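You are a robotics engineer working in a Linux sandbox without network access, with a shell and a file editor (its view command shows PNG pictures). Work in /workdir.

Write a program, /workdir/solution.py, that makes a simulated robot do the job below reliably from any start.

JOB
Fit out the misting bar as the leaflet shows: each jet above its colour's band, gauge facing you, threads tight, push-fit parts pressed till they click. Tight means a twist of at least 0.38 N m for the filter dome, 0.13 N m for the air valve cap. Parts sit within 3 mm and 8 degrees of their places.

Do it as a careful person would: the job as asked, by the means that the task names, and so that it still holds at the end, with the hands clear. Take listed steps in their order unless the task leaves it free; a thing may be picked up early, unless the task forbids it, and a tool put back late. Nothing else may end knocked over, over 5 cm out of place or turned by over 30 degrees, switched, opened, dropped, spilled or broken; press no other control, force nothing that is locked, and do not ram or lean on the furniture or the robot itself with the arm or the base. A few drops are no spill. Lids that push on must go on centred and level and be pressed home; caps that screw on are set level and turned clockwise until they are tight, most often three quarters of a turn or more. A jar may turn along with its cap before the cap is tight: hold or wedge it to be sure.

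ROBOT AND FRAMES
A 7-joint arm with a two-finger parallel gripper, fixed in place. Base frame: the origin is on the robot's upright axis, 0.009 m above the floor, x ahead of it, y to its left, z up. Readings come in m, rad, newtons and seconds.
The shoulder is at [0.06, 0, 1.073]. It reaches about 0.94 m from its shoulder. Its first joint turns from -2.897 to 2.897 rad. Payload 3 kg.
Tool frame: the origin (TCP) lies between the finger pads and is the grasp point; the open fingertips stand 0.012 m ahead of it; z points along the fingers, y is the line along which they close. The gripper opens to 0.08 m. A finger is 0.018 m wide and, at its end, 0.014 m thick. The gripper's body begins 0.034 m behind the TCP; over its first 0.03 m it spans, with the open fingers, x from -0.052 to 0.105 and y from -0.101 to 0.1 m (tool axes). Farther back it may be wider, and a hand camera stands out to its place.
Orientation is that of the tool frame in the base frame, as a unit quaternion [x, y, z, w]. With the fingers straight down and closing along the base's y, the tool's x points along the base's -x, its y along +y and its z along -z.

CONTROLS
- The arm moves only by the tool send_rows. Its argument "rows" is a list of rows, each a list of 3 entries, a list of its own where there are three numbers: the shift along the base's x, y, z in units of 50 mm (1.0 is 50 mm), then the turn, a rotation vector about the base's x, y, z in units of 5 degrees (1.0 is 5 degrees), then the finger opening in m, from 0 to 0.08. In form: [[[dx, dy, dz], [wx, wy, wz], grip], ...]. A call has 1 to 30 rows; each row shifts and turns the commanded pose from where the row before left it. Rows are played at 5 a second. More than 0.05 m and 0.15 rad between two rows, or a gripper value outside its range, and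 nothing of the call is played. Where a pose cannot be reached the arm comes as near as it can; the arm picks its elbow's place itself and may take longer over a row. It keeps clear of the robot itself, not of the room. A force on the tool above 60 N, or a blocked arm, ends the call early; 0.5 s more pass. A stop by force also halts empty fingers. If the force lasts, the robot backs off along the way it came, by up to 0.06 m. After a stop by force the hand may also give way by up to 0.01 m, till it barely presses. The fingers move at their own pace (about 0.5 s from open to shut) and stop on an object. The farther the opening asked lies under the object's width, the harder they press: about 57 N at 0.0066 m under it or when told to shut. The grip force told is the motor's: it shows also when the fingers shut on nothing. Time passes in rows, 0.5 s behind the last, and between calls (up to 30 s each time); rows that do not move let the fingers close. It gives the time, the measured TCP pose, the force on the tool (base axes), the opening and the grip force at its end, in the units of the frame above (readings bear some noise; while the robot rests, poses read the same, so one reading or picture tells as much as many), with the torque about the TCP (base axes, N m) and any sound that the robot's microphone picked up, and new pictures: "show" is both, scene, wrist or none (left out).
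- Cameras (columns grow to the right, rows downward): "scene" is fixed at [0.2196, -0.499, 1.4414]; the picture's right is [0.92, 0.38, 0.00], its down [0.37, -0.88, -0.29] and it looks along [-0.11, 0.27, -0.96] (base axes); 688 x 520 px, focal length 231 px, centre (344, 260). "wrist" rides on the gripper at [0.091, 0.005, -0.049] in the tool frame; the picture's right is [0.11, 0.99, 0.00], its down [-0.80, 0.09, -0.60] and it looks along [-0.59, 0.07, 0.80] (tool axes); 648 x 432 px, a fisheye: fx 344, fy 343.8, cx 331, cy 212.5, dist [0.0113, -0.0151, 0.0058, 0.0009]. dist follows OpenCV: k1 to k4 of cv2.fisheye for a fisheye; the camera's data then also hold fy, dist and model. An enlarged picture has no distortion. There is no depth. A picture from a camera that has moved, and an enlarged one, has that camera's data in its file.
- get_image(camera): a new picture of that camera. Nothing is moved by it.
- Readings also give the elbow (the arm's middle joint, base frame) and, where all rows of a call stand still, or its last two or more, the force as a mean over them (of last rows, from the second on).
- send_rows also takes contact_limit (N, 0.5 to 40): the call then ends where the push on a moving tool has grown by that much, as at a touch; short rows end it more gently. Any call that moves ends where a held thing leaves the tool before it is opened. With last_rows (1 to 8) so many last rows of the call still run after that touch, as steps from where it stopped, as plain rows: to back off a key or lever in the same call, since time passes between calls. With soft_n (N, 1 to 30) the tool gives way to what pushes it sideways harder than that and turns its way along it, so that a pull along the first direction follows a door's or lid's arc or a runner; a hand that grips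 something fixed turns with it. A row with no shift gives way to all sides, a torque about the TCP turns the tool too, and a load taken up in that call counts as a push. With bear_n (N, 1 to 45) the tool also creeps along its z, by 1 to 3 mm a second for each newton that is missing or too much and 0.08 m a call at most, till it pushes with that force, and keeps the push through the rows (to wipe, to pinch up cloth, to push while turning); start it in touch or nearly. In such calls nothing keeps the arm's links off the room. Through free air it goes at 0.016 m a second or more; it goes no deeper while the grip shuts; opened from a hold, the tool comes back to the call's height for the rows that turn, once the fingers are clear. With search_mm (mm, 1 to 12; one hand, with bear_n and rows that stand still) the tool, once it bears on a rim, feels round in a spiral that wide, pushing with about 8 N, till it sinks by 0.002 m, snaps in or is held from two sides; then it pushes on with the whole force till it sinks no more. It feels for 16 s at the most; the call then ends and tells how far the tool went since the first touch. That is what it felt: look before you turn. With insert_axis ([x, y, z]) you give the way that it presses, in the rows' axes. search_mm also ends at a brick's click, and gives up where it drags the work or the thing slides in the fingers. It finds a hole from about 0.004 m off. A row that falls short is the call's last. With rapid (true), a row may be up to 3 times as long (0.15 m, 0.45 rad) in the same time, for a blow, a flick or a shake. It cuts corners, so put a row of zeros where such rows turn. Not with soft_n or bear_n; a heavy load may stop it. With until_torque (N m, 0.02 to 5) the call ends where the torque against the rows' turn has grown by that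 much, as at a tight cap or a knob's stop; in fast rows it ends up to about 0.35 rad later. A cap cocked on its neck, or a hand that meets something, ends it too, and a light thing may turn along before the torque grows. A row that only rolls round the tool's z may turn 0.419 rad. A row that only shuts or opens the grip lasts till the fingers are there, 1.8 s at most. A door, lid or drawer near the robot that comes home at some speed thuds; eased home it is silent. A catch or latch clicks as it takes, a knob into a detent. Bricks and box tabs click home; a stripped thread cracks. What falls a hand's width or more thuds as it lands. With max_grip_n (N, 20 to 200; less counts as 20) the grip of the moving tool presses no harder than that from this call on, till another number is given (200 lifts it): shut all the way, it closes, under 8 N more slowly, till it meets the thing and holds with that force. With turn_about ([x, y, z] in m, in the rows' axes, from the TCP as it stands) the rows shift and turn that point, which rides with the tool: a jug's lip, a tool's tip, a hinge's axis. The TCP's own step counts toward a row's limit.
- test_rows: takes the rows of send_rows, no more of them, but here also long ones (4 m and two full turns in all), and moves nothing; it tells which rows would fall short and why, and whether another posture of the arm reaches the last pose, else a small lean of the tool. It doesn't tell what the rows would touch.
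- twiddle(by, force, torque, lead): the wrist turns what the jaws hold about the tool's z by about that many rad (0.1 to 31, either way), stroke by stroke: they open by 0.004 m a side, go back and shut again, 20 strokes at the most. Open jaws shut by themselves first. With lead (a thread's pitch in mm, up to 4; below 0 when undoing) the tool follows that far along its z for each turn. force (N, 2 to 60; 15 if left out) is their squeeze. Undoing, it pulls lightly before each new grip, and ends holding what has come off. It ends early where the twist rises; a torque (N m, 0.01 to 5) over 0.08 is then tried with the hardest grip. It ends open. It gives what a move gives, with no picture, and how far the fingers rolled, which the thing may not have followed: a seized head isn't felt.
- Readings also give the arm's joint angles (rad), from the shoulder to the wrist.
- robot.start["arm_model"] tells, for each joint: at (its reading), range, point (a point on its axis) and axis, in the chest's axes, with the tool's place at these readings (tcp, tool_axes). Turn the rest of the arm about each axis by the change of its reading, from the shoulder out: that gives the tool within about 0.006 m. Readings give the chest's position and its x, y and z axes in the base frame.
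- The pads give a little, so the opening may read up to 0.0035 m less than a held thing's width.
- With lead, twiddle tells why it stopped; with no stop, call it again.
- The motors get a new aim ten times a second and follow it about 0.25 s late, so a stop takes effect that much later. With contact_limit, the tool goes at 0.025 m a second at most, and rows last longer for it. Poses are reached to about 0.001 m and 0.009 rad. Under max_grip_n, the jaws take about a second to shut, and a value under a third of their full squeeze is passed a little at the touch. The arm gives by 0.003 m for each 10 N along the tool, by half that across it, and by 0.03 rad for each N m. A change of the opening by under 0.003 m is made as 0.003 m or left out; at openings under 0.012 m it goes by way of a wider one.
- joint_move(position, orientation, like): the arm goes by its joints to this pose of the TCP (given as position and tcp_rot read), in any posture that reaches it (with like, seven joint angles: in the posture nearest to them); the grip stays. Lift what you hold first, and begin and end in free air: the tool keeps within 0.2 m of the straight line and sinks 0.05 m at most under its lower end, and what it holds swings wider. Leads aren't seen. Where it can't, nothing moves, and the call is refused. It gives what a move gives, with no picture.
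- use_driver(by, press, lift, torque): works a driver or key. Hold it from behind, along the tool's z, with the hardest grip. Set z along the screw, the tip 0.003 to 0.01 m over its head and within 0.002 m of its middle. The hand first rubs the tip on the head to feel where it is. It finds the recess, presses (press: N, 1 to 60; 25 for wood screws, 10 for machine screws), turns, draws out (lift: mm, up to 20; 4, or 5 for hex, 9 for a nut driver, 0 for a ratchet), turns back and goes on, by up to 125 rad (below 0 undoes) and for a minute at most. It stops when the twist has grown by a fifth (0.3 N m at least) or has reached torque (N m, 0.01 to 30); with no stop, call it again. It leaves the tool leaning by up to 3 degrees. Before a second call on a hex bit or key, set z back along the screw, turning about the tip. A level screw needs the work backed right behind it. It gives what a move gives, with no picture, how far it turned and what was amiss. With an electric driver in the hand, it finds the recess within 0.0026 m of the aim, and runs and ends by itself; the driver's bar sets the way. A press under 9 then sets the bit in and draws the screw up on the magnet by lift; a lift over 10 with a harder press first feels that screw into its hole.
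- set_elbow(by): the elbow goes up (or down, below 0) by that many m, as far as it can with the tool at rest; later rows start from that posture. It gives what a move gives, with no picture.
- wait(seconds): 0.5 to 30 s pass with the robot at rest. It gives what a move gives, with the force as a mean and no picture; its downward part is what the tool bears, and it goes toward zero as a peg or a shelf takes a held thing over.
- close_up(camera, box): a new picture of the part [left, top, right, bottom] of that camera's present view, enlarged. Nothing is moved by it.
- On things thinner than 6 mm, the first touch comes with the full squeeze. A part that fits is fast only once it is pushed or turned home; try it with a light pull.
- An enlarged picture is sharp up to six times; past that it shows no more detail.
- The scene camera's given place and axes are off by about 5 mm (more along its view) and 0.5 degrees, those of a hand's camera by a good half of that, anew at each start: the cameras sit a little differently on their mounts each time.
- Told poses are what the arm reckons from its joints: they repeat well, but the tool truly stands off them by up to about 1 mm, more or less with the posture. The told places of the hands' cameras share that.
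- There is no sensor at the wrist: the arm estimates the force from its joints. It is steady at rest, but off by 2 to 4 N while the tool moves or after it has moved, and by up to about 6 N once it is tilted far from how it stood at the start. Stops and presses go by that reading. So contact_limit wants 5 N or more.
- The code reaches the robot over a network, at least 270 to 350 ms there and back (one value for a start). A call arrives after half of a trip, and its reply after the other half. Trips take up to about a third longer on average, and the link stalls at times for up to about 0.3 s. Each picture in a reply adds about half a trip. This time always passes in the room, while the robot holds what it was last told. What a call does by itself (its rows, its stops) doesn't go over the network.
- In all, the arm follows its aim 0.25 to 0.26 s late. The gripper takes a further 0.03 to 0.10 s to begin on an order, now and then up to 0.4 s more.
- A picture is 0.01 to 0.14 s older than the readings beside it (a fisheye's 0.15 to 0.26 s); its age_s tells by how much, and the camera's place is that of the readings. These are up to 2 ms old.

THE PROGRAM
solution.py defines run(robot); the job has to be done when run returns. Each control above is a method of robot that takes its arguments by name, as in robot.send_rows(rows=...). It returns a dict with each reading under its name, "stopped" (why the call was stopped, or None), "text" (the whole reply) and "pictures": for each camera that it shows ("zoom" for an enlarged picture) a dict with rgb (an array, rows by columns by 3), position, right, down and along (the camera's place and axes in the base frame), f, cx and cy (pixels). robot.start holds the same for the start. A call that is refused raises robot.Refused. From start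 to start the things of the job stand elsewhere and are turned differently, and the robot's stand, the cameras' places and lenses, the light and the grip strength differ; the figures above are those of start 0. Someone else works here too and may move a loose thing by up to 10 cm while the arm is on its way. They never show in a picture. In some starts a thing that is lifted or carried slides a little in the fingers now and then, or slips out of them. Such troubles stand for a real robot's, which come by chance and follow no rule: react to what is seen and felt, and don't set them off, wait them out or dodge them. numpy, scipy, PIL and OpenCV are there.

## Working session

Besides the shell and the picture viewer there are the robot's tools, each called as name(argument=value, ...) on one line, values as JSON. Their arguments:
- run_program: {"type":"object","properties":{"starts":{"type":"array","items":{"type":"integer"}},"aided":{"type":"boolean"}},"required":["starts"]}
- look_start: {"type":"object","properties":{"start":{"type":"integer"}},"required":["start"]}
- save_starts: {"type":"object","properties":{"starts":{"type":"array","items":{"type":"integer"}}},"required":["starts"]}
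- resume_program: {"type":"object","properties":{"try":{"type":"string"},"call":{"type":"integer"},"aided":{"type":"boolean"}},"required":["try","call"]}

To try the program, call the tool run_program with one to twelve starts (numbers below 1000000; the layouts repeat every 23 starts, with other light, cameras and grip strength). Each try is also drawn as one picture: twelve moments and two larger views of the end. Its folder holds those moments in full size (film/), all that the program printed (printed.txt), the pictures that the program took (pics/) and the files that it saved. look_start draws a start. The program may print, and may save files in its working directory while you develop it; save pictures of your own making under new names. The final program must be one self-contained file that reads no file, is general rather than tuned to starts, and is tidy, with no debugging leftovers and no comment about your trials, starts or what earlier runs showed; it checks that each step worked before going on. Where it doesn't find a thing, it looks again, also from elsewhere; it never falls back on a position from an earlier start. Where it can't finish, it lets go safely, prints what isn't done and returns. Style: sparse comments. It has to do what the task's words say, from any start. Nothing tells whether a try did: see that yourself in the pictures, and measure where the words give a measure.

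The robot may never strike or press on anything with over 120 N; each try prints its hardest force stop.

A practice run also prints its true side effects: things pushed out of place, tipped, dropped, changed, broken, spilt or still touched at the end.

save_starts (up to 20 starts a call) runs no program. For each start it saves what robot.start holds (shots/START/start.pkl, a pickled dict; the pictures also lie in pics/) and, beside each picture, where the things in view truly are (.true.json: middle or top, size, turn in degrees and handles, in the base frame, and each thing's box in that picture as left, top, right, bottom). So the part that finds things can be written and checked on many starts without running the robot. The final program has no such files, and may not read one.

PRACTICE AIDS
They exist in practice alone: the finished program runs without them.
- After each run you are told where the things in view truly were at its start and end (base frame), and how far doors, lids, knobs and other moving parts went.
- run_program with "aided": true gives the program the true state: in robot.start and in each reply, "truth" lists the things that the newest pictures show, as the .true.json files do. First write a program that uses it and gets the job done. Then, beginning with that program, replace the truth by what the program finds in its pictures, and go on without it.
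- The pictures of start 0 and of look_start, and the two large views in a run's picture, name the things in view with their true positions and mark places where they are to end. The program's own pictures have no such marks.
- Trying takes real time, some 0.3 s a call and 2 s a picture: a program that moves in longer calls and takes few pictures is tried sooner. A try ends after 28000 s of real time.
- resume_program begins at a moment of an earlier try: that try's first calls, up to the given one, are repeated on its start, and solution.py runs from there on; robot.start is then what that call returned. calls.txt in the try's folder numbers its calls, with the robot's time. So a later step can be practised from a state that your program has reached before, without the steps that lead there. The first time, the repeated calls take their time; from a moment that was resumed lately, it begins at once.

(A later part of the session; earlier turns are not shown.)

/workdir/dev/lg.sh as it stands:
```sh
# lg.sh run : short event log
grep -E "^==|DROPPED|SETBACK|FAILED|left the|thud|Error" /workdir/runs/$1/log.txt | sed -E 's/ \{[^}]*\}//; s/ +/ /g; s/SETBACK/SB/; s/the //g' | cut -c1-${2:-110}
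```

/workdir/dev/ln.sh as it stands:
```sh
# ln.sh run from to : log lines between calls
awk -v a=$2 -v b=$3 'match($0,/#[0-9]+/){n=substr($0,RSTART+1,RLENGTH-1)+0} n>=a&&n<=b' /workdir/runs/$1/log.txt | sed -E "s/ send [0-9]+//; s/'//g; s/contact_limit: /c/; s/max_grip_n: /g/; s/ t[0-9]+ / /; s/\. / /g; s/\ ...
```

run_program(starts=[253,255,256,257,258,262,263,264,265,267,269,275])

```text
start 253: the program ran to its end; ended at 1092 s after 459 calls; force stops 0; side effects: none; picture: runs/061_start253/film.png
truly, at the start (base frame, m): seal ring middle [0.713, -0.156, 0.759], turned -145.0 degrees; valve float middle [0.642, -0.097, 0.75], turned -32.0 degrees; mesh cartridge middle [0.363, -0.66, 0.762], turned 76.0 degrees; filter dome middle [0.546, -0.337, 0.757], turned 113.0 degrees; air valve cap middle [0.31, -0.766, 0.744], turned -134.0 degrees; small pressure gauge middle [0.602, -0.261, 0.765], turned -2.0 degrees; mist riser middle [0.485, -0.48, 0.778], turned 50.0 degrees; mist riser middle [0.43, -0.512, 0.778], turned -162.0 degrees; mist riser middle [0.376, -0.545, 0.778], turned 144.0 degrees; mist riser middle [0.321, -0.577, 0.778], turned 145.0 degrees; blue jet middle [0.205, -0.612, 0.74], turned -54.0 degrees; orange jet middle [0.39, -0.334, 0.74], turned 43.0 degrees; green jet middle [0.555, -0.686, 0.74], turned -119.0 degrees; red jet middle [0.592, -0.577, 0.739], turned -73.0 degrees; mist spreader middle [0.496, -0.231, 0.74], turned 120.0 degrees; mist spreader middle [0.553, -0.136, 0.74], turned 151.0 degrees
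truly, at the end (base frame, m): seal ring middle [0.736, -0.322, 0.794], turned -144.0 degrees; filter dome middle [0.736, -0.322, 0.83], turned -53.0 degrees; air valve cap middle [0.46, -0.634, 0.816], turned -11.0 degrees; small pressure gauge middle [0.687, -0.377, 0.814], turned -132.0 degrees; mist riser middle [0.642, -0.429, 0.82], turned 54.0 degrees; mist riser middle [0.596, -0.48, 0.82], turned -143.0 degrees; mist riser middle [0.551, -0.532, 0.82], turned 148.0 degrees; mist riser middle [0.505, -0.583, 0.82], turned 163.0 degrees; blue jet middle [0.642, -0.429, 0.869], turned 139.0 degrees; orange jet middle [0.596, -0.48, 0.869], turned 139.0 degrees; green jet middle [0.551, -0.532, 0.869], turned 84.0 degrees; red jet middle [0.505, -0.583, 0.869], turned 112.0 degrees; mist spreader middle [0.596, -0.48, 0.886], turned 109.0 degrees; mist spreader middle [0.551, -0.532, 0.886], turned 110.0 degrees; mist spreader middle [0.642, -0.429, 0.886], turned -153.0 degrees; mist spreader middle [0.505, -0.583, 0.886], turned -14.0 degrees
The misting bar is fitted out.

start 255: the program ran to its end; ended at 1210 s after 521 calls; force stops 0; side effects: none; picture: runs/061_start255/film.png
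truly, at the start (base frame, m): seal ring middle [0.176, 0.351, 0.77], turned 7.0 degrees; valve float middle [0.409, 0.31, 0.761], turned -28.0 degrees; mesh cartridge middle [-0.037, 0.38, 0.773], turned 113.0 degrees; filter dome middle [0.097, 0.553, 0.769], turned 103.0 degrees; air valve cap middle [0.365, 0.339, 0.756], turned -6.0 degrees; small pressure gauge middle [0.148, 0.434, 0.754], turned -131.0 degrees; mist riser middle [0.516, 0.442, 0.788], turned -5.0 degrees; mist riser middle [0.575, 0.454, 0.788], turned 46.0 degrees; mist riser middle [0.633, 0.467, 0.788], turned 125.0 degrees; mist riser middle [0.692, 0.479, 0.788], turned -86.0 degrees; blue jet middle [0.788, 0.383, 0.752], turned -32.0 degrees; orange jet middle [0.571, 0.504, 0.752], turned -143.0 degrees; green jet middle [0.496, 0.316, 0.752], turned 124.0 degrees; red jet middle [0.45, 0.524, 0.752], turned 33.0 degrees; mist spreader middle [0.31, 0.506, 0.753], turned -92.0 degrees; mist spreader middle [0.308, 0.392, 0.753], turned 62.0 degrees
truly, at the end (base frame, m): seal ring middle [0.208, 0.568, 0.803], turned 12.0 degrees; valve float middle [0.602, 0.596, 0.813], turned -8.0 degrees; filter dome middle [0.209, 0.567, 0.838], turned 41.0 degrees; air valve cap middle [0.602, 0.596, 0.824], turned 115.0 degrees; small pressure gauge middle [0.278, 0.572, 0.822], turned 4.0 degrees; mist riser middle [0.343, 0.577, 0.828], turned 13.0 degrees; mist riser middle [0.408, 0.582, 0.828], turned 66.0 degrees; mist riser middle [0.473, 0.586, 0.828], turned 144.0 degrees; mist riser middle [0.537, 0.591, 0.828], turned -67.0 degrees; blue jet middle [0.343, 0.577, 0.874], turned -82.0 degrees; orange jet middle [0.408, 0.582, 0.874], turned -127.0 degrees; green jet middle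 [0.473, 0.586, 0.874], turned 19.0 degrees; red jet middle [0.537, 0.591, 0.874], turned -171.0 degrees; mist spreader middle [0.473, 0.586, 0.891], turned -134.0 degrees; mist spreader middle [0.408, 0.582, 0.891], turned 81.0 degrees; mist spreader middle [0.343, 0.577, 0.891], turned 171.0 degrees
the green jet is not where it was expected
The misting bar is fitted out.

start 256: the program ran to its end; ended at 1497 s after 470 calls; force stops 0; side effects: none; picture: runs/061_start256/film.png
truly, at the start (base frame, m): seal ring middle [0.166, 0.582, 0.774], turned -35.0 degrees; valve float middle [0.824, 0.191, 0.765], turned 90.0 degrees; mesh cartridge middle [0.426, 0.494, 0.777], turned 105.0 degrees; filter dome middle [0.064, 0.715, 0.772], turned -63.0 degrees; air valve cap middle [0.311, 0.552, 0.76], turned -58.0 degrees; small pressure gauge middle [0.309, 0.452, 0.758], turned -59.0 degrees; mist riser middle [0.49, 0.378, 0.791], turned -175.0 degrees; mist riser middle [0.544, 0.352, 0.791], turned -165.0 degrees; mist riser middle [0.597, 0.327, 0.791], turned -59.0 degrees; mist riser middle [0.651, 0.301, 0.791], turned -27.0 degrees; blue jet middle [0.771, 0.436, 0.756], turned 178.0 degrees; orange jet middle [0.635, 0.166, 0.756], turned -147.0 degrees; green jet middle [0.425, 0.272, 0.756], turned -25.0 degrees; red jet middle [0.775, 0.338, 0.756], turned 69.0 degrees; mist spreader middle [0.33, 0.363, 0.756], turned -57.0 degrees; mist spreader middle [0.457, 0.427, 0.756], turned -145.0 degrees
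truly, at the end (base frame, m): seal ring middle [0.338, 0.671, 0.807], turned -43.0 degrees; filter dome middle [0.338, 0.67, 0.841], turned -12.0 degrees; air valve cap middle [0.661, 0.448, 0.827], turned 83.0 degrees; small pressure gauge middle [0.396, 0.631, 0.827], turned 179.0 degrees; mist riser middle [0.49, 0.378, 0.791], turned -175.0 degrees; mist riser middle [0.544, 0.352, 0.791], turned -165.0 degrees; mist riser middle [0.597, 0.327, 0.791], turned -59.0 degrees; mist riser middle [0.651, 0.301, 0.791], turned -27.0 degrees; blue jet middle [0.771, 0.436, 0.756], turned 178.0 degrees; orange jet middle [0.635, 0.166, 0.756], turned -147.0 degrees; green jet middle [0.425, 0.272, 0.756], turned -25.0 degrees; red jet middle [0.775, 0.338, 0.756], turned 69.0 degrees; mist spreader middle [0.33, 0.363, 0.756], turned -57.0 degrees; mist spreader middle [0.457, 0.427, 0.756], turned -145.0 degrees; mist spreader middle [0.375, 0.403, 0.756], turned 96.0 degrees; mist spreader middle [0.387, 0.453, 0.756], turned -5.0 degrees
the gauge has slipped out of the fingers
the gauge has slipped out of the fingers
the gauge is not where it was expected
there is no room to grip the gauge
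the gauge is not where it was expected
the gauge is not to be found
the gauge is not where it was expected
the gauge is not to be found
FAILED gauge
Not fitted: gauge, riser, riser, riser, riser, blue jet, orange jet, green jet, red jet, spreader, spreader, spreader, spreader

start 257: the program ran to its end; ended at 866 s after 202 calls; force stops 0; side effects: none; picture: runs/061_start257/film.png
truly, at the start (base frame, m): seal ring middle [0.352, 0.424, 0.767], turned 98.0 degrees; valve float middle [0.916, 0.115, 0.758], turned 69.0 degrees; mesh cartridge middle [0.523, 0.174, 0.77], turned -152.0 degrees; filter dome middle [0.5, 0.26, 0.765], turned -122.0 degrees; air valve cap middle [0.721, -0.138, 0.753], turned -141.0 degrees; small pressure gauge middle [0.377, 0.638, 0.752], turned 70.0 degrees; mist riser middle [0.562, 0.12, 0.783], turned -58.0 degrees; mist riser middle [0.595, 0.075, 0.783], turned -51.0 degrees; mist riser middle [0.628, 0.029, 0.783], turned 117.0 degrees; mist riser middle [0.661, -0.016, 0.783], turned 173.0 degrees; blue jet middle [0.373, 0.273, 0.749], turned 155.0 degrees; orange jet middle [0.837, 0.043, 0.749], turned -124.0 degrees; green jet middle [0.926, -0.022, 0.749], turned 94.0 degrees; red jet middle [0.722, 0.328, 0.749], turned -97.0 degrees; mist spreader middle [0.742, 0.032, 0.75], turned 137.0 degrees; mist spreader middle [0.653, 0.118, 0.75], turned -59.0 degrees
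truly, at the end (base frame, m): seal ring middle [0.352, 0.424, 0.767], turned 98.0 degrees; valve float middle [0.973, 0.131, 0.758], turned 67.0 degrees; mesh cartridge middle [0.523, 0.174, 0.77], turned -152.0 degrees; filter dome middle [0.5, 0.26, 0.765], turned -122.0 degrees; air valve cap middle [0.721, -0.138, 0.753], turned -141.0 degrees; small pressure gauge middle [0.377, 0.638, 0.752], turned 70.0 degrees; mist riser middle [0.562, 0.12, 0.783], turned -58.0 degrees; mist riser middle [0.595, 0.075, 0.783], turned -51.0 degrees; mist riser middle [0.628, 0.029, 0.783], turned 117.0 degrees; mist riser middle [0.661, -0.016, 0.783], turned 173.0 degrees; blue jet middle [0.373, 0.273, 0.749], turned 155.0 degrees; orange jet middle [0.837, 0.043, 0.749], turned -124.0 degrees; green jet middle [0.926, -0.022, 0.749], turned 94.0 degrees; red jet middle [0.447, 0.485, 0.749], turned 23.0 degrees; mist spreader middle [0.742, 0.032, 0.75], turned 137.0 degrees; mist spreader middle [0.653, 0.118, 0.75], turned -59.0 degrees
there is no room to grip the float
there is no room to grip the float
there is no room to grip the float
there is no room to grip the float
there is no room to grip the float
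there is no room to grip the float
there is no room to grip the float
there is no room to grip the float
there is no room to grip the float
there is no room to grip the float
there is no room to grip the float
there is no room to grip the float
there is no room to grip the float
FAILED float
Not fitted: float, ring, cartridge, cap, dome, gauge, riser, riser, riser, riser, blue jet, orange jet, green jet, red jet, spreader, spreader, spreader, spreader

start 258: the program ran to its end; ended at 1117 s after 480 calls; force stops 0; side effects: none; picture: runs/061_start258/film.png
truly, at the start (base frame, m): seal ring middle [0.236, 0.414, 0.762], turned 1.0 degrees; valve float middle [0.705, -0.029, 0.753], turned -30.0 degrees; mesh cartridge middle [0.412, 0.301, 0.766], turned 119.0 degrees; filter dome middle [0.257, 0.231, 0.76], turned -86.0 degrees; air valve cap middle [0.797, -0.128, 0.747], turned 127.0 degrees; small pressure gauge middle [0.335, 0.332, 0.769], turned -96.0 degrees; mist riser middle [0.514, 0.133, 0.781], turned 48.0 degrees; mist riser middle [0.547, 0.077, 0.781], turned 23.0 degrees; mist riser middle [0.58, 0.021, 0.781], turned 65.0 degrees; mist riser middle [0.613, -0.035, 0.781], turned 82.0 degrees; blue jet middle [0.763, -0.058, 0.742], turned -169.0 degrees; orange jet middle [0.567, -0.144, 0.742], turned -73.0 degrees; green jet middle [0.504, 0.28, 0.751], turned 65.0 degrees; red jet middle [0.441, -0.011, 0.742], turned -19.0 degrees; mist spreader middle [0.459, 0.217, 0.743], turned 28.0 degrees; mist spreader middle [0.397, 0.028, 0.743], turned 101.0 degrees
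truly, at the end (base frame, m): seal ring middle [0.438, 0.434, 0.798], turned -10.0 degrees; filter dome middle [0.439, 0.434, 0.835], turned -41.0 degrees; air valve cap middle [0.683, 0.083, 0.82], turned 60.0 degrees; small pressure gauge middle [0.482, 0.371, 0.819], turned -55.0 degrees; mist riser middle [0.522, 0.314, 0.825], turned 67.0 degrees; mist riser middle [0.562, 0.256, 0.825], turned 42.0 degrees; mist riser middle [0.602, 0.198, 0.825], turned 85.0 degrees; mist riser middle [0.643, 0.141, 0.825], turned 101.0 degrees; blue jet middle [0.522, 0.314, 0.875], turned -174.0 degrees; orange jet middle [0.562, 0.256, 0.875], turned -138.0 degrees; green jet middle [0.602, 0.198, 0.875], turned -129.0 degrees; red jet middle [0.643, 0.141, 0.875], turned -154.0 degrees; mist spreader middle [0.522, 0.314, 0.893], turned 33.0 degrees; mist spreader middle [0.562, 0.256, 0.893], turned 121.0 degrees; mist spreader middle [0.602, 0.198, 0.893], turned 144.0 degrees; mist spreader middle [0.643, 0.141, 0.893], turned 75.0 degrees
The misting bar is fitted out.

start 262: the program ran to its end; ended at 1294 s after 571 calls; force stops 0; side effects: none; picture: runs/061_start262/film.png
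truly, at the start (base frame, m): seal ring middle [0.197, 0.564, 0.765], turned 119.0 degrees; valve float middle [0.751, 0.277, 0.756], turned 105.0 degrees; mesh cartridge middle [0.302, 0.615, 0.768], turned 166.0 degrees; filter dome middle [0.253, 0.795, 0.763], turned 77.0 degrees; air valve cap middle [0.443, 0.434, 0.75], turned -41.0 degrees; small pressure gauge middle [0.147, 0.764, 0.749], turned 1.0 degrees; mist riser middle [0.49, 0.391, 0.783], turned 136.0 degrees; mist riser middle [0.529, 0.344, 0.783], turned 84.0 degrees; mist riser middle [0.568, 0.297, 0.783], turned -20.0 degrees; mist riser middle [0.607, 0.25, 0.783], turned 122.0 degrees; blue jet middle [0.664, 0.247, 0.746], turned 13.0 degrees; orange jet middle [0.327, 0.439, 0.746], turned 51.0 degrees; green jet middle [0.71, 0.137, 0.746], turned -63.0 degrees; red jet middle [0.378, 0.269, 0.746], turned -167.0 degrees; mist spreader middle [0.397, 0.458, 0.747], turned 168.0 degrees; mist spreader middle [0.33, 0.536, 0.747], turned -178.0 degrees
truly, at the end (base frame, m): seal ring middle [0.374, 0.682, 0.799], turned 65.0 degrees; filter dome middle [0.374, 0.681, 0.834], turned -169.0 degrees; air valve cap middle [0.648, 0.387, 0.819], turned -179.0 degrees; small pressure gauge middle [0.423, 0.629, 0.818], turned -47.0 degrees; mist riser middle [0.468, 0.581, 0.824], turned 149.0 degrees; mist riser middle [0.513, 0.532, 0.824], turned 97.0 degrees; mist riser middle [0.558, 0.484, 0.824], turned -7.0 degrees; mist riser middle [0.603, 0.435, 0.824], turned 136.0 degrees; blue jet middle [0.468, 0.581, 0.87], turned -155.0 degrees; orange jet middle [0.513, 0.532, 0.87], turned -170.0 degrees; green jet middle [0.558, 0.484, 0.87], turned -122.0 degrees; red jet middle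 [0.603, 0.435, 0.87], turned -152.0 degrees; mist spreader middle [0.468, 0.581, 0.888], turned 166.0 degrees; mist spreader middle [0.513, 0.532, 0.888], turned -180.0 degrees; mist spreader middle [0.558, 0.484, 0.888], turned 166.0 degrees; mist spreader middle [0.603, 0.435, 0.888], turned -162.0 degrees
the ring has slipped out of the fingers
The misting bar is fitted out.

start 263: the program ran to its end; ended at 1155 s after 535 calls; force stops 0; side effects: none; picture: runs/061_start263/film.png
truly, at the start (base frame, m): seal ring middle [0.339, 0.692, 0.757], turned -79.0 degrees; valve float middle [0.556, 0.017, 0.748], turned -149.0 degrees; mesh cartridge middle [0.401, 0.367, 0.759], turned -10.0 degrees; filter dome middle [0.423, 0.761, 0.755], turned -36.0 degrees; air valve cap middle [0.712, 0.201, 0.743], turned 169.0 degrees; small pressure gauge middle [0.409, 0.549, 0.742], turned -38.0 degrees; mist riser middle [0.479, 0.32, 0.773], turned -65.0 degrees; mist riser middle [0.503, 0.27, 0.773], turned -65.0 degrees; mist riser middle [0.526, 0.219, 0.773], turned -65.0 degrees; mist riser middle [0.549, 0.169, 0.773], turned -65.0 degrees; blue jet middle [0.383, 0.168, 0.739], turned 102.0 degrees; orange jet middle [0.337, 0.522, 0.739], turned 51.0 degrees; green jet middle [0.594, 0.301, 0.747], turned 107.0 degrees; red jet middle [0.496, 0.382, 0.74], turned -160.0 degrees; mist spreader middle [0.354, 0.305, 0.74], turned 58.0 degrees; mist spreader middle [0.518, 0.512, 0.74], turned -52.0 degrees
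truly, at the end (base frame, m): seal ring middle [0.558, 0.616, 0.787], turned -105.0 degrees; filter dome middle [0.558, 0.616, 0.819], turned -107.0 degrees; air valve cap middle [0.636, 0.26, 0.806], turned -156.0 degrees; small pressure gauge middle [0.572, 0.553, 0.805], turned -77.0 degrees; mist riser middle [0.584, 0.494, 0.81], turned -68.0 degrees; mist riser middle [0.597, 0.436, 0.81], turned -53.0 degrees; mist riser middle [0.61, 0.377, 0.81], turned -53.0 degrees; mist riser middle [0.623, 0.318, 0.81], turned -53.0 degrees; blue jet middle [0.584, 0.494, 0.852], turned -137.0 degrees; orange jet middle [0.597, 0.436, 0.852], turned -171.0 degrees; green jet middle [0.61, 0.377, 0.852], turned -163.0 degrees; red jet middle [0.623, 0.318, 0.852], turned 114.0 degrees; mist spreader middle [0.597, 0.436, 0.868], turned 55.0 degrees; mist spreader middle [0.623, 0.318, 0.868], turned -39.0 degrees; mist spreader middle [0.61, 0.377, 0.868], turned 135.0 degrees; mist spreader middle [0.584, 0.494, 0.868], turned -81.0 degrees
The misting bar is fitted out.

start 264: the program ran to its end; ended at 1213 s after 532 calls; force stops 0; side effects: none; picture: runs/061_start264/film.png
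truly, at the start (base frame, m): seal ring middle [0.356, 0.582, 0.766], turned 120.0 degrees; valve float middle [0.606, 0.304, 0.758], turned -140.0 degrees; mesh cartridge middle [0.521, 0.612, 0.769], turned 158.0 degrees; filter dome middle [0.483, 0.443, 0.764], turned 10.0 degrees; air valve cap middle [0.541, 0.328, 0.752], turned 166.0 degrees; small pressure gauge middle [0.436, 0.323, 0.751], turned 19.0 degrees; mist riser middle [0.621, 0.249, 0.783], turned -118.0 degrees; mist riser middle [0.646, 0.197, 0.783], turned -42.0 degrees; mist riser middle [0.671, 0.145, 0.783], turned -93.0 degrees; mist riser middle [0.696, 0.093, 0.783], turned 118.0 degrees; blue jet middle [0.841, 0.016, 0.748], turned -121.0 degrees; orange jet middle [0.789, 0.134, 0.748], turned -32.0 degrees; green jet middle [0.498, 0.217, 0.748], turned 42.0 degrees; red jet middle [0.532, 0.171, 0.748], turned -81.0 degrees; mist spreader middle [0.508, 0.298, 0.749], turned -13.0 degrees; mist spreader middle [0.692, 0.302, 0.757], turned 38.0 degrees
truly, at the end (base frame, m): seal ring middle [0.571, 0.529, 0.798], turned 104.0 degrees; filter dome middle [0.57, 0.529, 0.831], turned 43.0 degrees; air valve cap middle [0.795, 0.223, 0.818], turned -172.0 degrees; small pressure gauge middle [0.61, 0.474, 0.816], turned -54.0 degrees; mist riser middle [0.647, 0.424, 0.822], turned -97.0 degrees; mist riser middle [0.684, 0.374, 0.822], turned -36.0 degrees; mist riser middle [0.721, 0.323, 0.822], turned -72.0 degrees; mist riser middle [0.758, 0.273, 0.822], turned 139.0 degrees; blue jet middle [0.647, 0.424, 0.866], turned -178.0 degrees; orange jet middle [0.684, 0.374, 0.866], turned -82.0 degrees; green jet middle [0.721, 0.323, 0.866], turned 168.0 degrees; red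 jet middle [0.758, 0.273, 0.866], turned -147.0 degrees; mist spreader middle [0.684, 0.374, 0.882], turned -22.0 degrees; mist spreader middle [0.647, 0.424, 0.882], turned 60.0 degrees; mist spreader middle [0.721, 0.323, 0.882], turned -166.0 degrees; mist spreader middle [0.758, 0.273, 0.882], turned -174.0 degrees
the dome is not where it was expected
The misting bar is fitted out.

start 265: the program ran to its end; ended at 1240 s after 555 calls; force stops 0; side effects: none; picture: runs/061_start265/film.png
truly, at the start (base frame, m): seal ring middle [0.113, 0.577, 0.756], turned 153.0 degrees; valve float middle [0.476, 0.386, 0.747], turned -47.0 degrees; mesh cartridge middle [0.071, 0.741, 0.759], turned -75.0 degrees; filter dome middle [0.264, 0.572, 0.754], turned -12.0 degrees; air valve cap middle [0.644, 0.347, 0.742], turned 114.0 degrees; small pressure gauge middle [0.13, 0.668, 0.741], turned 110.0 degrees; mist riser middle [0.359, 0.373, 0.773], turned -136.0 degrees; mist riser middle [0.404, 0.337, 0.773], turned 62.0 degrees; mist riser middle [0.449, 0.301, 0.773], turned 130.0 degrees; mist riser middle [0.494, 0.265, 0.773], turned 150.0 degrees; blue jet middle [0.365, 0.289, 0.752], turned 129.0 degrees; orange jet middle [0.219, 0.463, 0.738], turned 66.0 degrees; green jet middle [0.333, 0.469, 0.738], turned -27.0 degrees; red jet middle [0.55, 0.174, 0.738], turned 137.0 degrees; mist spreader middle [0.186, 0.42, 0.739], turned -58.0 degrees; mist spreader middle [0.303, 0.396, 0.739], turned 95.0 degrees
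truly, at the end (base frame, m): seal ring middle [0.279, 0.683, 0.788], turned 145.0 degrees; filter dome middle [0.279, 0.683, 0.821], turned 76.0 degrees; air valve cap middle [0.552, 0.42, 0.807], turned 14.0 degrees; small pressure gauge middle [0.327, 0.636, 0.806], turned -44.0 degrees; mist riser middle [0.372, 0.593, 0.811], turned -134.0 degrees; mist riser middle [0.417, 0.55, 0.811], turned 79.0 degrees; mist riser middle [0.462, 0.507, 0.811], turned 147.0 degrees; mist riser middle [0.507, 0.463, 0.811], turned 166.0 degrees; blue jet middle [0.372, 0.593, 0.856], turned 144.0 degrees; orange jet middle [0.417, 0.55, 0.856], turned -148.0 degrees; green jet middle [0.462, 0.507, 0.856], turned 110.0 degrees; red jet middle [0.507, 0.463, 0.856], turned -98.0 degrees; mist spreader middle [0.417, 0.55, 0.872], turned -72.0 degrees; mist spreader middle [0.462, 0.507, 0.872], turned 36.0 degrees; mist spreader middle [0.372, 0.593, 0.872], turned -45.0 degrees; mist spreader middle [0.507, 0.463, 0.872], turned -103.0 degrees
the ring has slipped out of the fingers
the green jet has slipped out of the fingers
The misting bar is fitted out.

start 267: the program ran to its end; ended at 1213 s after 537 calls; force stops 0; side effects: none; picture: runs/061_start267/film.png
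truly, at the start (base frame, m): seal ring middle [0.342, 0.42, 0.773], turned 151.0 degrees; valve float middle [0.504, 0.19, 0.765], turned -164.0 degrees; mesh cartridge middle [0.752, -0.012, 0.776], turned -65.0 degrees; filter dome middle [0.487, 0.603, 0.771], turned -83.0 degrees; air valve cap middle [0.843, -0.025, 0.759], turned -36.0 degrees; small pressure gauge middle [0.331, 0.529, 0.758], turned 125.0 degrees; mist riser middle [0.636, 0.191, 0.79], turned 68.0 degrees; mist riser middle [0.669, 0.145, 0.79], turned -146.0 degrees; mist riser middle [0.702, 0.099, 0.79], turned 54.0 degrees; mist riser middle [0.734, 0.052, 0.79], turned -157.0 degrees; blue jet middle [0.64, -0.063, 0.756], turned -92.0 degrees; orange jet middle [0.716, 0.305, 0.763], turned 98.0 degrees; green jet middle [0.824, 0.022, 0.756], turned 8.0 degrees; red jet middle [0.813, 0.111, 0.756], turned -66.0 degrees; mist spreader middle [0.581, 0.294, 0.756], turned 4.0 degrees; mist spreader middle [0.513, 0.274, 0.756], turned -4.0 degrees
truly, at the end (base frame, m): seal ring middle [0.534, 0.502, 0.804], turned 138.0 degrees; filter dome middle [0.534, 0.503, 0.837], turned 105.0 degrees; air valve cap middle [0.745, 0.194, 0.824], turned -133.0 degrees; small pressure gauge middle [0.571, 0.448, 0.822], turned -55.0 degrees; mist riser middle [0.606, 0.397, 0.828], turned 88.0 degrees; mist riser middle [0.641, 0.346, 0.828], turned -141.0 degrees; mist riser middle [0.675, 0.295, 0.828], turned 74.0 degrees; mist riser middle [0.71, 0.245, 0.828], turned -136.0 degrees; blue jet middle [0.606, 0.397, 0.871], turned -160.0 degrees; orange jet middle [0.641, 0.346, 0.871], turned -157.0 degrees; green jet middle [0.675, 0.295, 0.871], turned -130.0 degrees; red jet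 middle [0.71, 0.245, 0.871], turned -112.0 degrees; mist spreader middle [0.641, 0.346, 0.887], turned 9.0 degrees; mist spreader middle [0.606, 0.397, 0.887], turned 1.0 degrees; mist spreader middle [0.675, 0.295, 0.887], turned -53.0 degrees; mist spreader middle [0.71, 0.245, 0.887], turned 69.0 degrees
the orange jet sits askew in the fingers
The misting bar is fitted out.

start 269: the program ran to its end; ended at 1234 s after 532 calls; force stops 0; side effects: none; picture: runs/061_start269/film.png
truly, at the start (base frame, m): seal ring middle [0.049, 0.551, 0.76], turned 144.0 degrees; valve float middle [0.515, 0.274, 0.75], turned 56.0 degrees; mesh cartridge middle [0.141, 0.703, 0.763], turned -57.0 degrees; filter dome middle [-0.049, 0.63, 0.758], turned 36.0 degrees; air valve cap middle [0.591, 0.12, 0.744], turned -120.0 degrees; small pressure gauge middle [0.307, 0.472, 0.742], turned 0.0 degrees; mist riser middle [0.332, 0.371, 0.779], turned -76.0 degrees; mist riser middle [0.379, 0.326, 0.779], turned -77.0 degrees; mist riser middle [0.425, 0.281, 0.779], turned -156.0 degrees; mist riser middle [0.472, 0.235, 0.779], turned -141.0 degrees; blue jet middle [0.354, 0.163, 0.74], turned 112.0 degrees; orange jet middle [0.253, 0.261, 0.74], turned 30.0 degrees; green jet middle [0.501, 0.179, 0.74], turned 20.0 degrees; red jet middle [0.155, 0.604, 0.74], turned -120.0 degrees; mist spreader middle [0.185, 0.442, 0.74], turned 65.0 degrees; mist spreader middle [0.259, 0.517, 0.74], turned 5.0 degrees
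truly, at the end (base frame, m): seal ring middle [0.244, 0.677, 0.795], turned 137.0 degrees; filter dome middle [0.244, 0.676, 0.833], turned 2.0 degrees; air valve cap middle [0.525, 0.356, 0.817], turned -44.0 degrees; small pressure gauge middle [0.294, 0.62, 0.816], turned -49.0 degrees; mist riser middle [0.34, 0.567, 0.822], turned -64.0 degrees; mist riser middle [0.386, 0.514, 0.822], turned -66.0 degrees; mist riser middle [0.432, 0.461, 0.822], turned -145.0 degrees; mist riser middle [0.479, 0.408, 0.822], turned -130.0 degrees; blue jet middle [0.34, 0.567, 0.872], turned -122.0 degrees; orange jet middle [0.386, 0.514, 0.872], turned -176.0 degrees; green jet middle [0.432, 0.461, 0.872], turned -96.0 degrees; red jet middle [0.479, 0.408, 0.872], turned -148.0 degrees; mist spreader middle [0.34, 0.567, 0.89], turned 61.0 degrees; mist spreader middle [0.432, 0.461, 0.89], turned 32.0 degrees; mist spreader middle [0.386, 0.514, 0.89], turned -112.0 degrees; mist spreader middle [0.479, 0.408, 0.89], turned 83.0 degrees
The misting bar is fitted out.

start 275: the program ran to its end; ended at 1389 s after 595 calls; force stops 1, the hardest at 60 N; side effects: none; picture: runs/061_start275/film.png
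truly, at the start (base frame, m): seal ring middle [0.191, 0.573, 0.768], turned -39.0 degrees; valve float middle [0.596, 0.145, 0.759], turned -130.0 degrees; mesh cartridge middle [0.306, 0.688, 0.771], turned -124.0 degrees; filter dome middle [0.316, 0.821, 0.766], turned -13.0 degrees; air valve cap middle [0.655, 0.127, 0.753], turned 141.0 degrees; small pressure gauge middle [0.434, 0.541, 0.755], turned -62.0 degrees; mist riser middle [0.489, 0.398, 0.787], turned 156.0 degrees; mist riser middle [0.535, 0.355, 0.787], turned -54.0 degrees; mist riser middle [0.582, 0.311, 0.787], turned 116.0 degrees; mist riser middle [0.628, 0.267, 0.787], turned -137.0 degrees; blue jet middle [0.507, 0.433, 0.749], turned 112.0 degrees; orange jet middle [0.649, 0.332, 0.749], turned -174.0 degrees; green jet middle [0.488, 0.226, 0.749], turned 104.0 degrees; mist spreader middle [0.312, 0.62, 0.749], turned 22.0 degrees; mist spreader middle [0.182, 0.496, 0.749], turned 88.0 degrees; mist spreader middle [0.408, 0.432, 0.749], turned 82.0 degrees
truly, at the end (base frame, m): seal ring middle [0.414, 0.648, 0.803], turned -14.0 degrees; filter dome middle [0.414, 0.648, 0.84], turned -41.0 degrees; air valve cap middle [0.716, 0.356, 0.825], turned -132.0 degrees; small pressure gauge middle [0.468, 0.596, 0.823], turned -44.0 degrees; mist riser middle [0.517, 0.548, 0.829], turned 157.0 degrees; mist riser middle [0.567, 0.5, 0.829], turned -38.0 degrees; mist riser middle [0.616, 0.452, 0.829], turned 118.0 degrees; mist riser middle [0.666, 0.404, 0.829], turned -136.0 degrees; blue jet middle [0.517, 0.548, 0.878], turned -78.0 degrees; orange jet middle [0.567, 0.5, 0.878], turned -118.0 degrees; green jet middle [0.616, 0.452, 0.878], turned -129.0 degrees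; red jet middle [0.666, 0.404, 0.878], turned 87.0 degrees; mist spreader middle [0.666, 0.404, 0.896], turned 38.0 degrees; mist spreader middle [0.567, 0.5, 0.896], turned 75.0 degrees; mist spreader middle [0.517, 0.548, 0.896], turned 83.0 degrees; mist spreader middle [0.616, 0.452, 0.896], turned -110.0 degrees
the blue jet is not where it was expected
the blue jet is not where it was expected
the blue jet is not where it was expected
the cap is not where it was expected
The misting bar is fitted out.
```

```bash
cd /workdir; sh dev/lg.sh 061_start256 | tail -32; sh dev/lg.sh 061_start257 | head
```

```text
== #44 slot 0 float [ 538.8 -118.4 -0.1] tilt 1.7 az -145
== #60 slot 1 ring [-225.7 -171.5 25.3] tilt 0.3 az -173
== #105 slot 2 cartridge [ 38.2 -95.5 0.5] tilt 0.1 az 29
== #119 slot 3 cap [ -89.7 -112.8 -1.9] tilt 0.2 az 8
== #134 slot 3 cap [257.8 -0. 72.3] tilt 0.4 az 150
== #142 slot 4 dome [-370.1 -90.9 23.9] tilt 90.2 az -118
== #158 slot 4 dome [-134.1 -0.2 67.3] tilt 0.6 az 34
== #166 slot 5 gauge [ -19.8 -167. 7.9] tilt 88.6 az -115
== #180 slot 5 gauge [ -18.5 -176.9 10.9] tilt 90.0 az -144
 #189 send 30 t541 [ -56.2 -205. 142.3] F [ 0. -1. -1.] w0.0 g29.8 stopped in row 7: held thing left tool 
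SB check_hold gauge has slipped out of fingers
== #193 slot 5 gauge None
== #211 slot 5 gauge [-64.4 0.1 46.7] tilt 0.5 az -134
 #218 send 6 t612 [-64.1 -0.6 125.8] F [-0. -0. -3.] w0.0 g30.3 stopped in row 6: held thing left tool 
SB check_hold gauge has slipped out of fingers
== #222 slot 5 gauge None
SB sight gauge is not where it was expected
== #283 slot 5 gauge None
SB advance there is no room to grip gauge
== #308 slot 5 gauge [-191.8 12.4 13.5] tilt 66.8 az -90
SB sight gauge is not where it was expected
== #314 slot 5 gauge None
SB advance gauge is not to be found
== #388 slot 5 gauge None
SB sight gauge is not where it was expected
== #413 slot 5 gauge None
SB advance gauge is not to be found
FAILED gauge
== #45 slot 0 float [336.4 121. -0.2] tilt 1.7 az -89
SB advance there is no room to grip float
== #53 slot 0 float [352.7 177.2 -0.5] tilt 0.2 az -129
SB advance there is no room to grip float
== #60 slot 0 float [352.6 177.1 -0.5] tilt 0.1 az 18
SB advance there is no room to grip float
== #83 slot 0 float [352.6 177.4 -0.5] tilt 0.0 az 28
SB advance there is no room to grip float
== #90 slot 0 float [352.5 177.3 -0.5] tilt 0.1 az -110
SB advance there is no room to grip float
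```

```bash
cd /workdir; sh dev/ln.sh 061_start256 166 228; ls runs/061_start256 | grep jpg | sed -n '20,60p' | tr '\n' ' '
```

```text
 seat#166 dome 0.94 [-134 -0.6 61.2] tilt 0.2 az 78 moved [-0.2 -0.6 -0.3]
FILLED dome
== #166 slot 5 gauge [ -19.8 -167 7.9] tilt 88.6 az -115
 #167 [ -39.6 -209 66.2] F [ 1 -1 -2] w59.8 g0.1 
 dial [0.96 0.03]
 sight#168 gauge 1.11 [ -19.8 -167.3 10.4] tilt 90.1 az -114 moved [ 0 -0.3 2.5]
 #169 [ -36.7 -207 65.3] F [ 1 0 -2] w59.8 g0.0 
 #170 [ -36.9 -207.1 64.3] F [ 0 -0 -1] w59.8 g0.0 
 dial [0.76 0.01]
 sight#171 gauge 1.18 [ -19.7 -166.3 10.7] tilt 89.8 az -114 moved [0.1 1 0.3]
 #172 [ -37.5 -206.2 51.9] F [ 0 -1 -2] w59.8 g0.1 
 #173 {c9} [ -37.3 -205.7 14.7] F [-0 0 -1] w59.8 g0.0 
 #174 {g200} [ -37.2 -205.6 14.8] F [-0 0 -1] w43.6 g39.2 
 #175 {c40} [ -37.2 -206.1 38.2] F [-0 0 -2] w43.6 g38.9 
 #176 [ -53.5 -202.8 34.5] F [ 1 1 -3] w43.6 g38.6 
 hold#177 gauge 1.19 d [ 0.96 -0.06 0.51] rot [-0.12 0.1 -0.05] grip [ 1.35 -0.06 3.71]
 #178 {c7} [ -53.1 -202.4 14.7] F [-0 1 -0] w43.6 g39.7 
 #179 {g200} [ -53.3 -202.2 13.6] F [-1 1 -0] w53.6 g0.1 
 #180 [ -53.6 -203.1 58.7] F [ 1 -1 -2] w53.6 g0.1 
== #180 slot 5 gauge [ -18.5 -176.9 10.9] tilt 90.0 az -144
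 #181 [ -53.4 -203.2 70.7] F [ 1 -2 -3] w53.6 g0.0 
 #182 [ -55.5 -204.1 71.3] F [ 0 -0 -1] w59.5 g0.0 
 #183 [ -56 -203.9 66.3] F [ 1 -1 -1] w59.5 g0.1 
 dial [0.99 0.02]
 sight#184 gauge 1.16 [ -18.7 -177.5 10.6] tilt 90.2 az -144 moved [-0.2 -0.6 -0.3]
 #185 [ -56.1 -204.5 54.9] F [ 1 -2 -1] w59.5 g0.1 
 #186 {c9} [ -56 -204.5 16.8] F [ 1 0 -1] w59.5 g0.1 
 #187 {g200} [ -56 -204.5 16.8] F [ 1 0 -1] w42.6 g38.6 
 #188 {c40} [ -56.2 -204.9 40 ] F [ 1 0 -4] w42.6 g39.1 
 #189 [ -56.2 -205 142.3] F [ 0 -1 -1] w0.0 g29.8 stopped in row 7: held thing left tool 
 #190 [-62.6 -4.7 110.5] F [ 1 -0 0] w0.0 g30.1 
SB check_hold gauge has slipped out of fingers
 #191 [-62.7 -4.7 110.4] F [ 1 -0 0] w0.0 g30.4 
 #192 {g200} [-62.5 -4.7 110 ] F [0 0 0] w10.0 g0.0 
 #193 {c20} [-62.7 -4.6 142.5] F [ 1 -1 -1] w10.0 g0.2 
== #193 slot 5 gauge None
 #194 [ -85.4 -154.8 240.8] F [ 2 0 -1] w80.0 g0.0 
 dial [0.99 0 ]
 #196 [ -32 -189.7 65.7] F [-1 2 -2] w60.1 g0.0 
 #197 [ -31.9 -189.5 65.8] F [-1 2 -2] w60.1 g0.0 
 dial [0.99 0.01]
 sight#198 gauge 1.18 [ -3.4 -154.3 10.4] tilt 90.1 az -129 moved [-0.1 -0.3 1.5]
 #199 [ -32 -190 52.9] F [-1 2 -1] w60.1 g0.0 
 #200 {c9} [ -31.8 -189.5 16.6] F [-0 -0 -0] w60.1 g0.0 
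 #201 {g200} [ -31.9 -189.7 16.7] F [-0 -1 -2] w42.6 g38.9 
 #202 {c40} [ -32 -190.5 40.6] F [-1 -0 -4] w42.6 g38.3 
 #203 [-59.7 -5.1 125.4] F [ 2 -0 1] w42.6 g39.4 
 #204 [-60.4 -5.4 110.4] F [ 0 2 -0] w42.6 g38.8 
 hold#205 gauge 1.14 d [-0.81 -0.22 0.17] rot [0.54 0.04 0.15] grip [-3.52 -0.22 5.54]
 mouth#206 [ 0.04 -0.62 0.07] q [ 0 1.28 1.09 1.78 -1.79 0.29 0.54]
 #207 [-61 -5.6 107.4] F [1 1 0] w42.6 g39.2 
 #208 {c8} [-61.2 -5.7 94.7] F [-2 1 2] w42.6 g38.7 
 lowered#208: calls 1 tool-lowest [0.2 0.6 0.6] allowed 1.0 lean 45
 #209 {g200} [-61.2 -5.7 94.7] F [-0 -1 1] w52.6 g0.0 
 #210 [-61.1 -6.5 139.2] F [ 2 1 -1] w52.6 g0.1 
 dial [0.98 0.01]
 seat#211 gauge 1.12 [-64.4 0.1 46.7] tilt 0.5 az -134 moved [0 0.1 1.1]
== #211 slot 5 gauge [-64.4 0.1 46.7] tilt 0.5 az -134
 #212 [-64.9 -0.4 152 ] F [ 0 -1 -2] w44.6 g0.1 
 #213 set_ 0 {by: 0.3} [-65 -0.4 151.2] F [-1 -2 -2] w44.6 g0.0 
 extra {out of reach, approached as far as arm can: row 1} q [ 0.81 0.73 0.35 1.5 -0.28 0.96 1.32]
 dial []
 sight#214 gauge 0.95 [-63.1 0.4 47 ] tilt 1.6 az -148 moved [1.3 0.3 0.3]
 #215 [-64.7 -0.4 140.3] F [-1 -1 0] w37.6 g0.1 
 #216 {c9} [-64.1 -0.6 101.9] F [-0 0 0] w37.6 g0.1 
 #217 {g200} [-64.1 -0.6 101.5] F [-0 0 -1] w21.8 g39.2 
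 #218 {c40} [-64.1 -0.6 125.8] F [-0 -0 -3] w0.0 g30.3 stopped in row 6: held thing left tool 
 #219 {c40} [-64.1 -0.6 125.7] F [-0 -0 -3] w0.0 g30.8 
SB check_hold gauge has slipped out of fingers
 #220 [-64.1 -0.6 125.8] F [-0 -0 -3] w0.0 g30.8 
 #221 {g200} [-64.1 -0.6 125.8] F [-0 -0 -3] w10.0 g0.0 
 #222 {c20} [-64.4 -0.6 157.9] F [ 0 -1 -0] w10.0 g0.1 
== #222 slot 5 gauge None
 #223 [-77.4 -15.5 219.9] F [ 0 -0 -3] w80.0 g0.1 
 #225 [-84.5 2.2 247.3] F [-1 0 -0] w80.0 g0.0 
 #227 [ 394.1 -167.9 335.6] F [ 1 -2 -1] w80.0 g0.2 
d142_see_cap.jpg d145_see_dome.jpg d152_hold_dome.jpg d153_mouth_dome.jpg d158_see_dome.jpg d166_see_dome.jpg d168_see_gauge.jpg d171_see_gauge.jpg d177_hold_gauge.jpg d184_see_gauge.jpg d198_see_gauge.jpg d205_hold_gauge.jpg d206_mouth_gauge.jpg d211_see_gauge.jpg d214_see_gauge.jpg d264_see_gauge.jpg d305_see_gauge.jpg d311_see_gauge.jpg d410_see_gauge.jpg 
```

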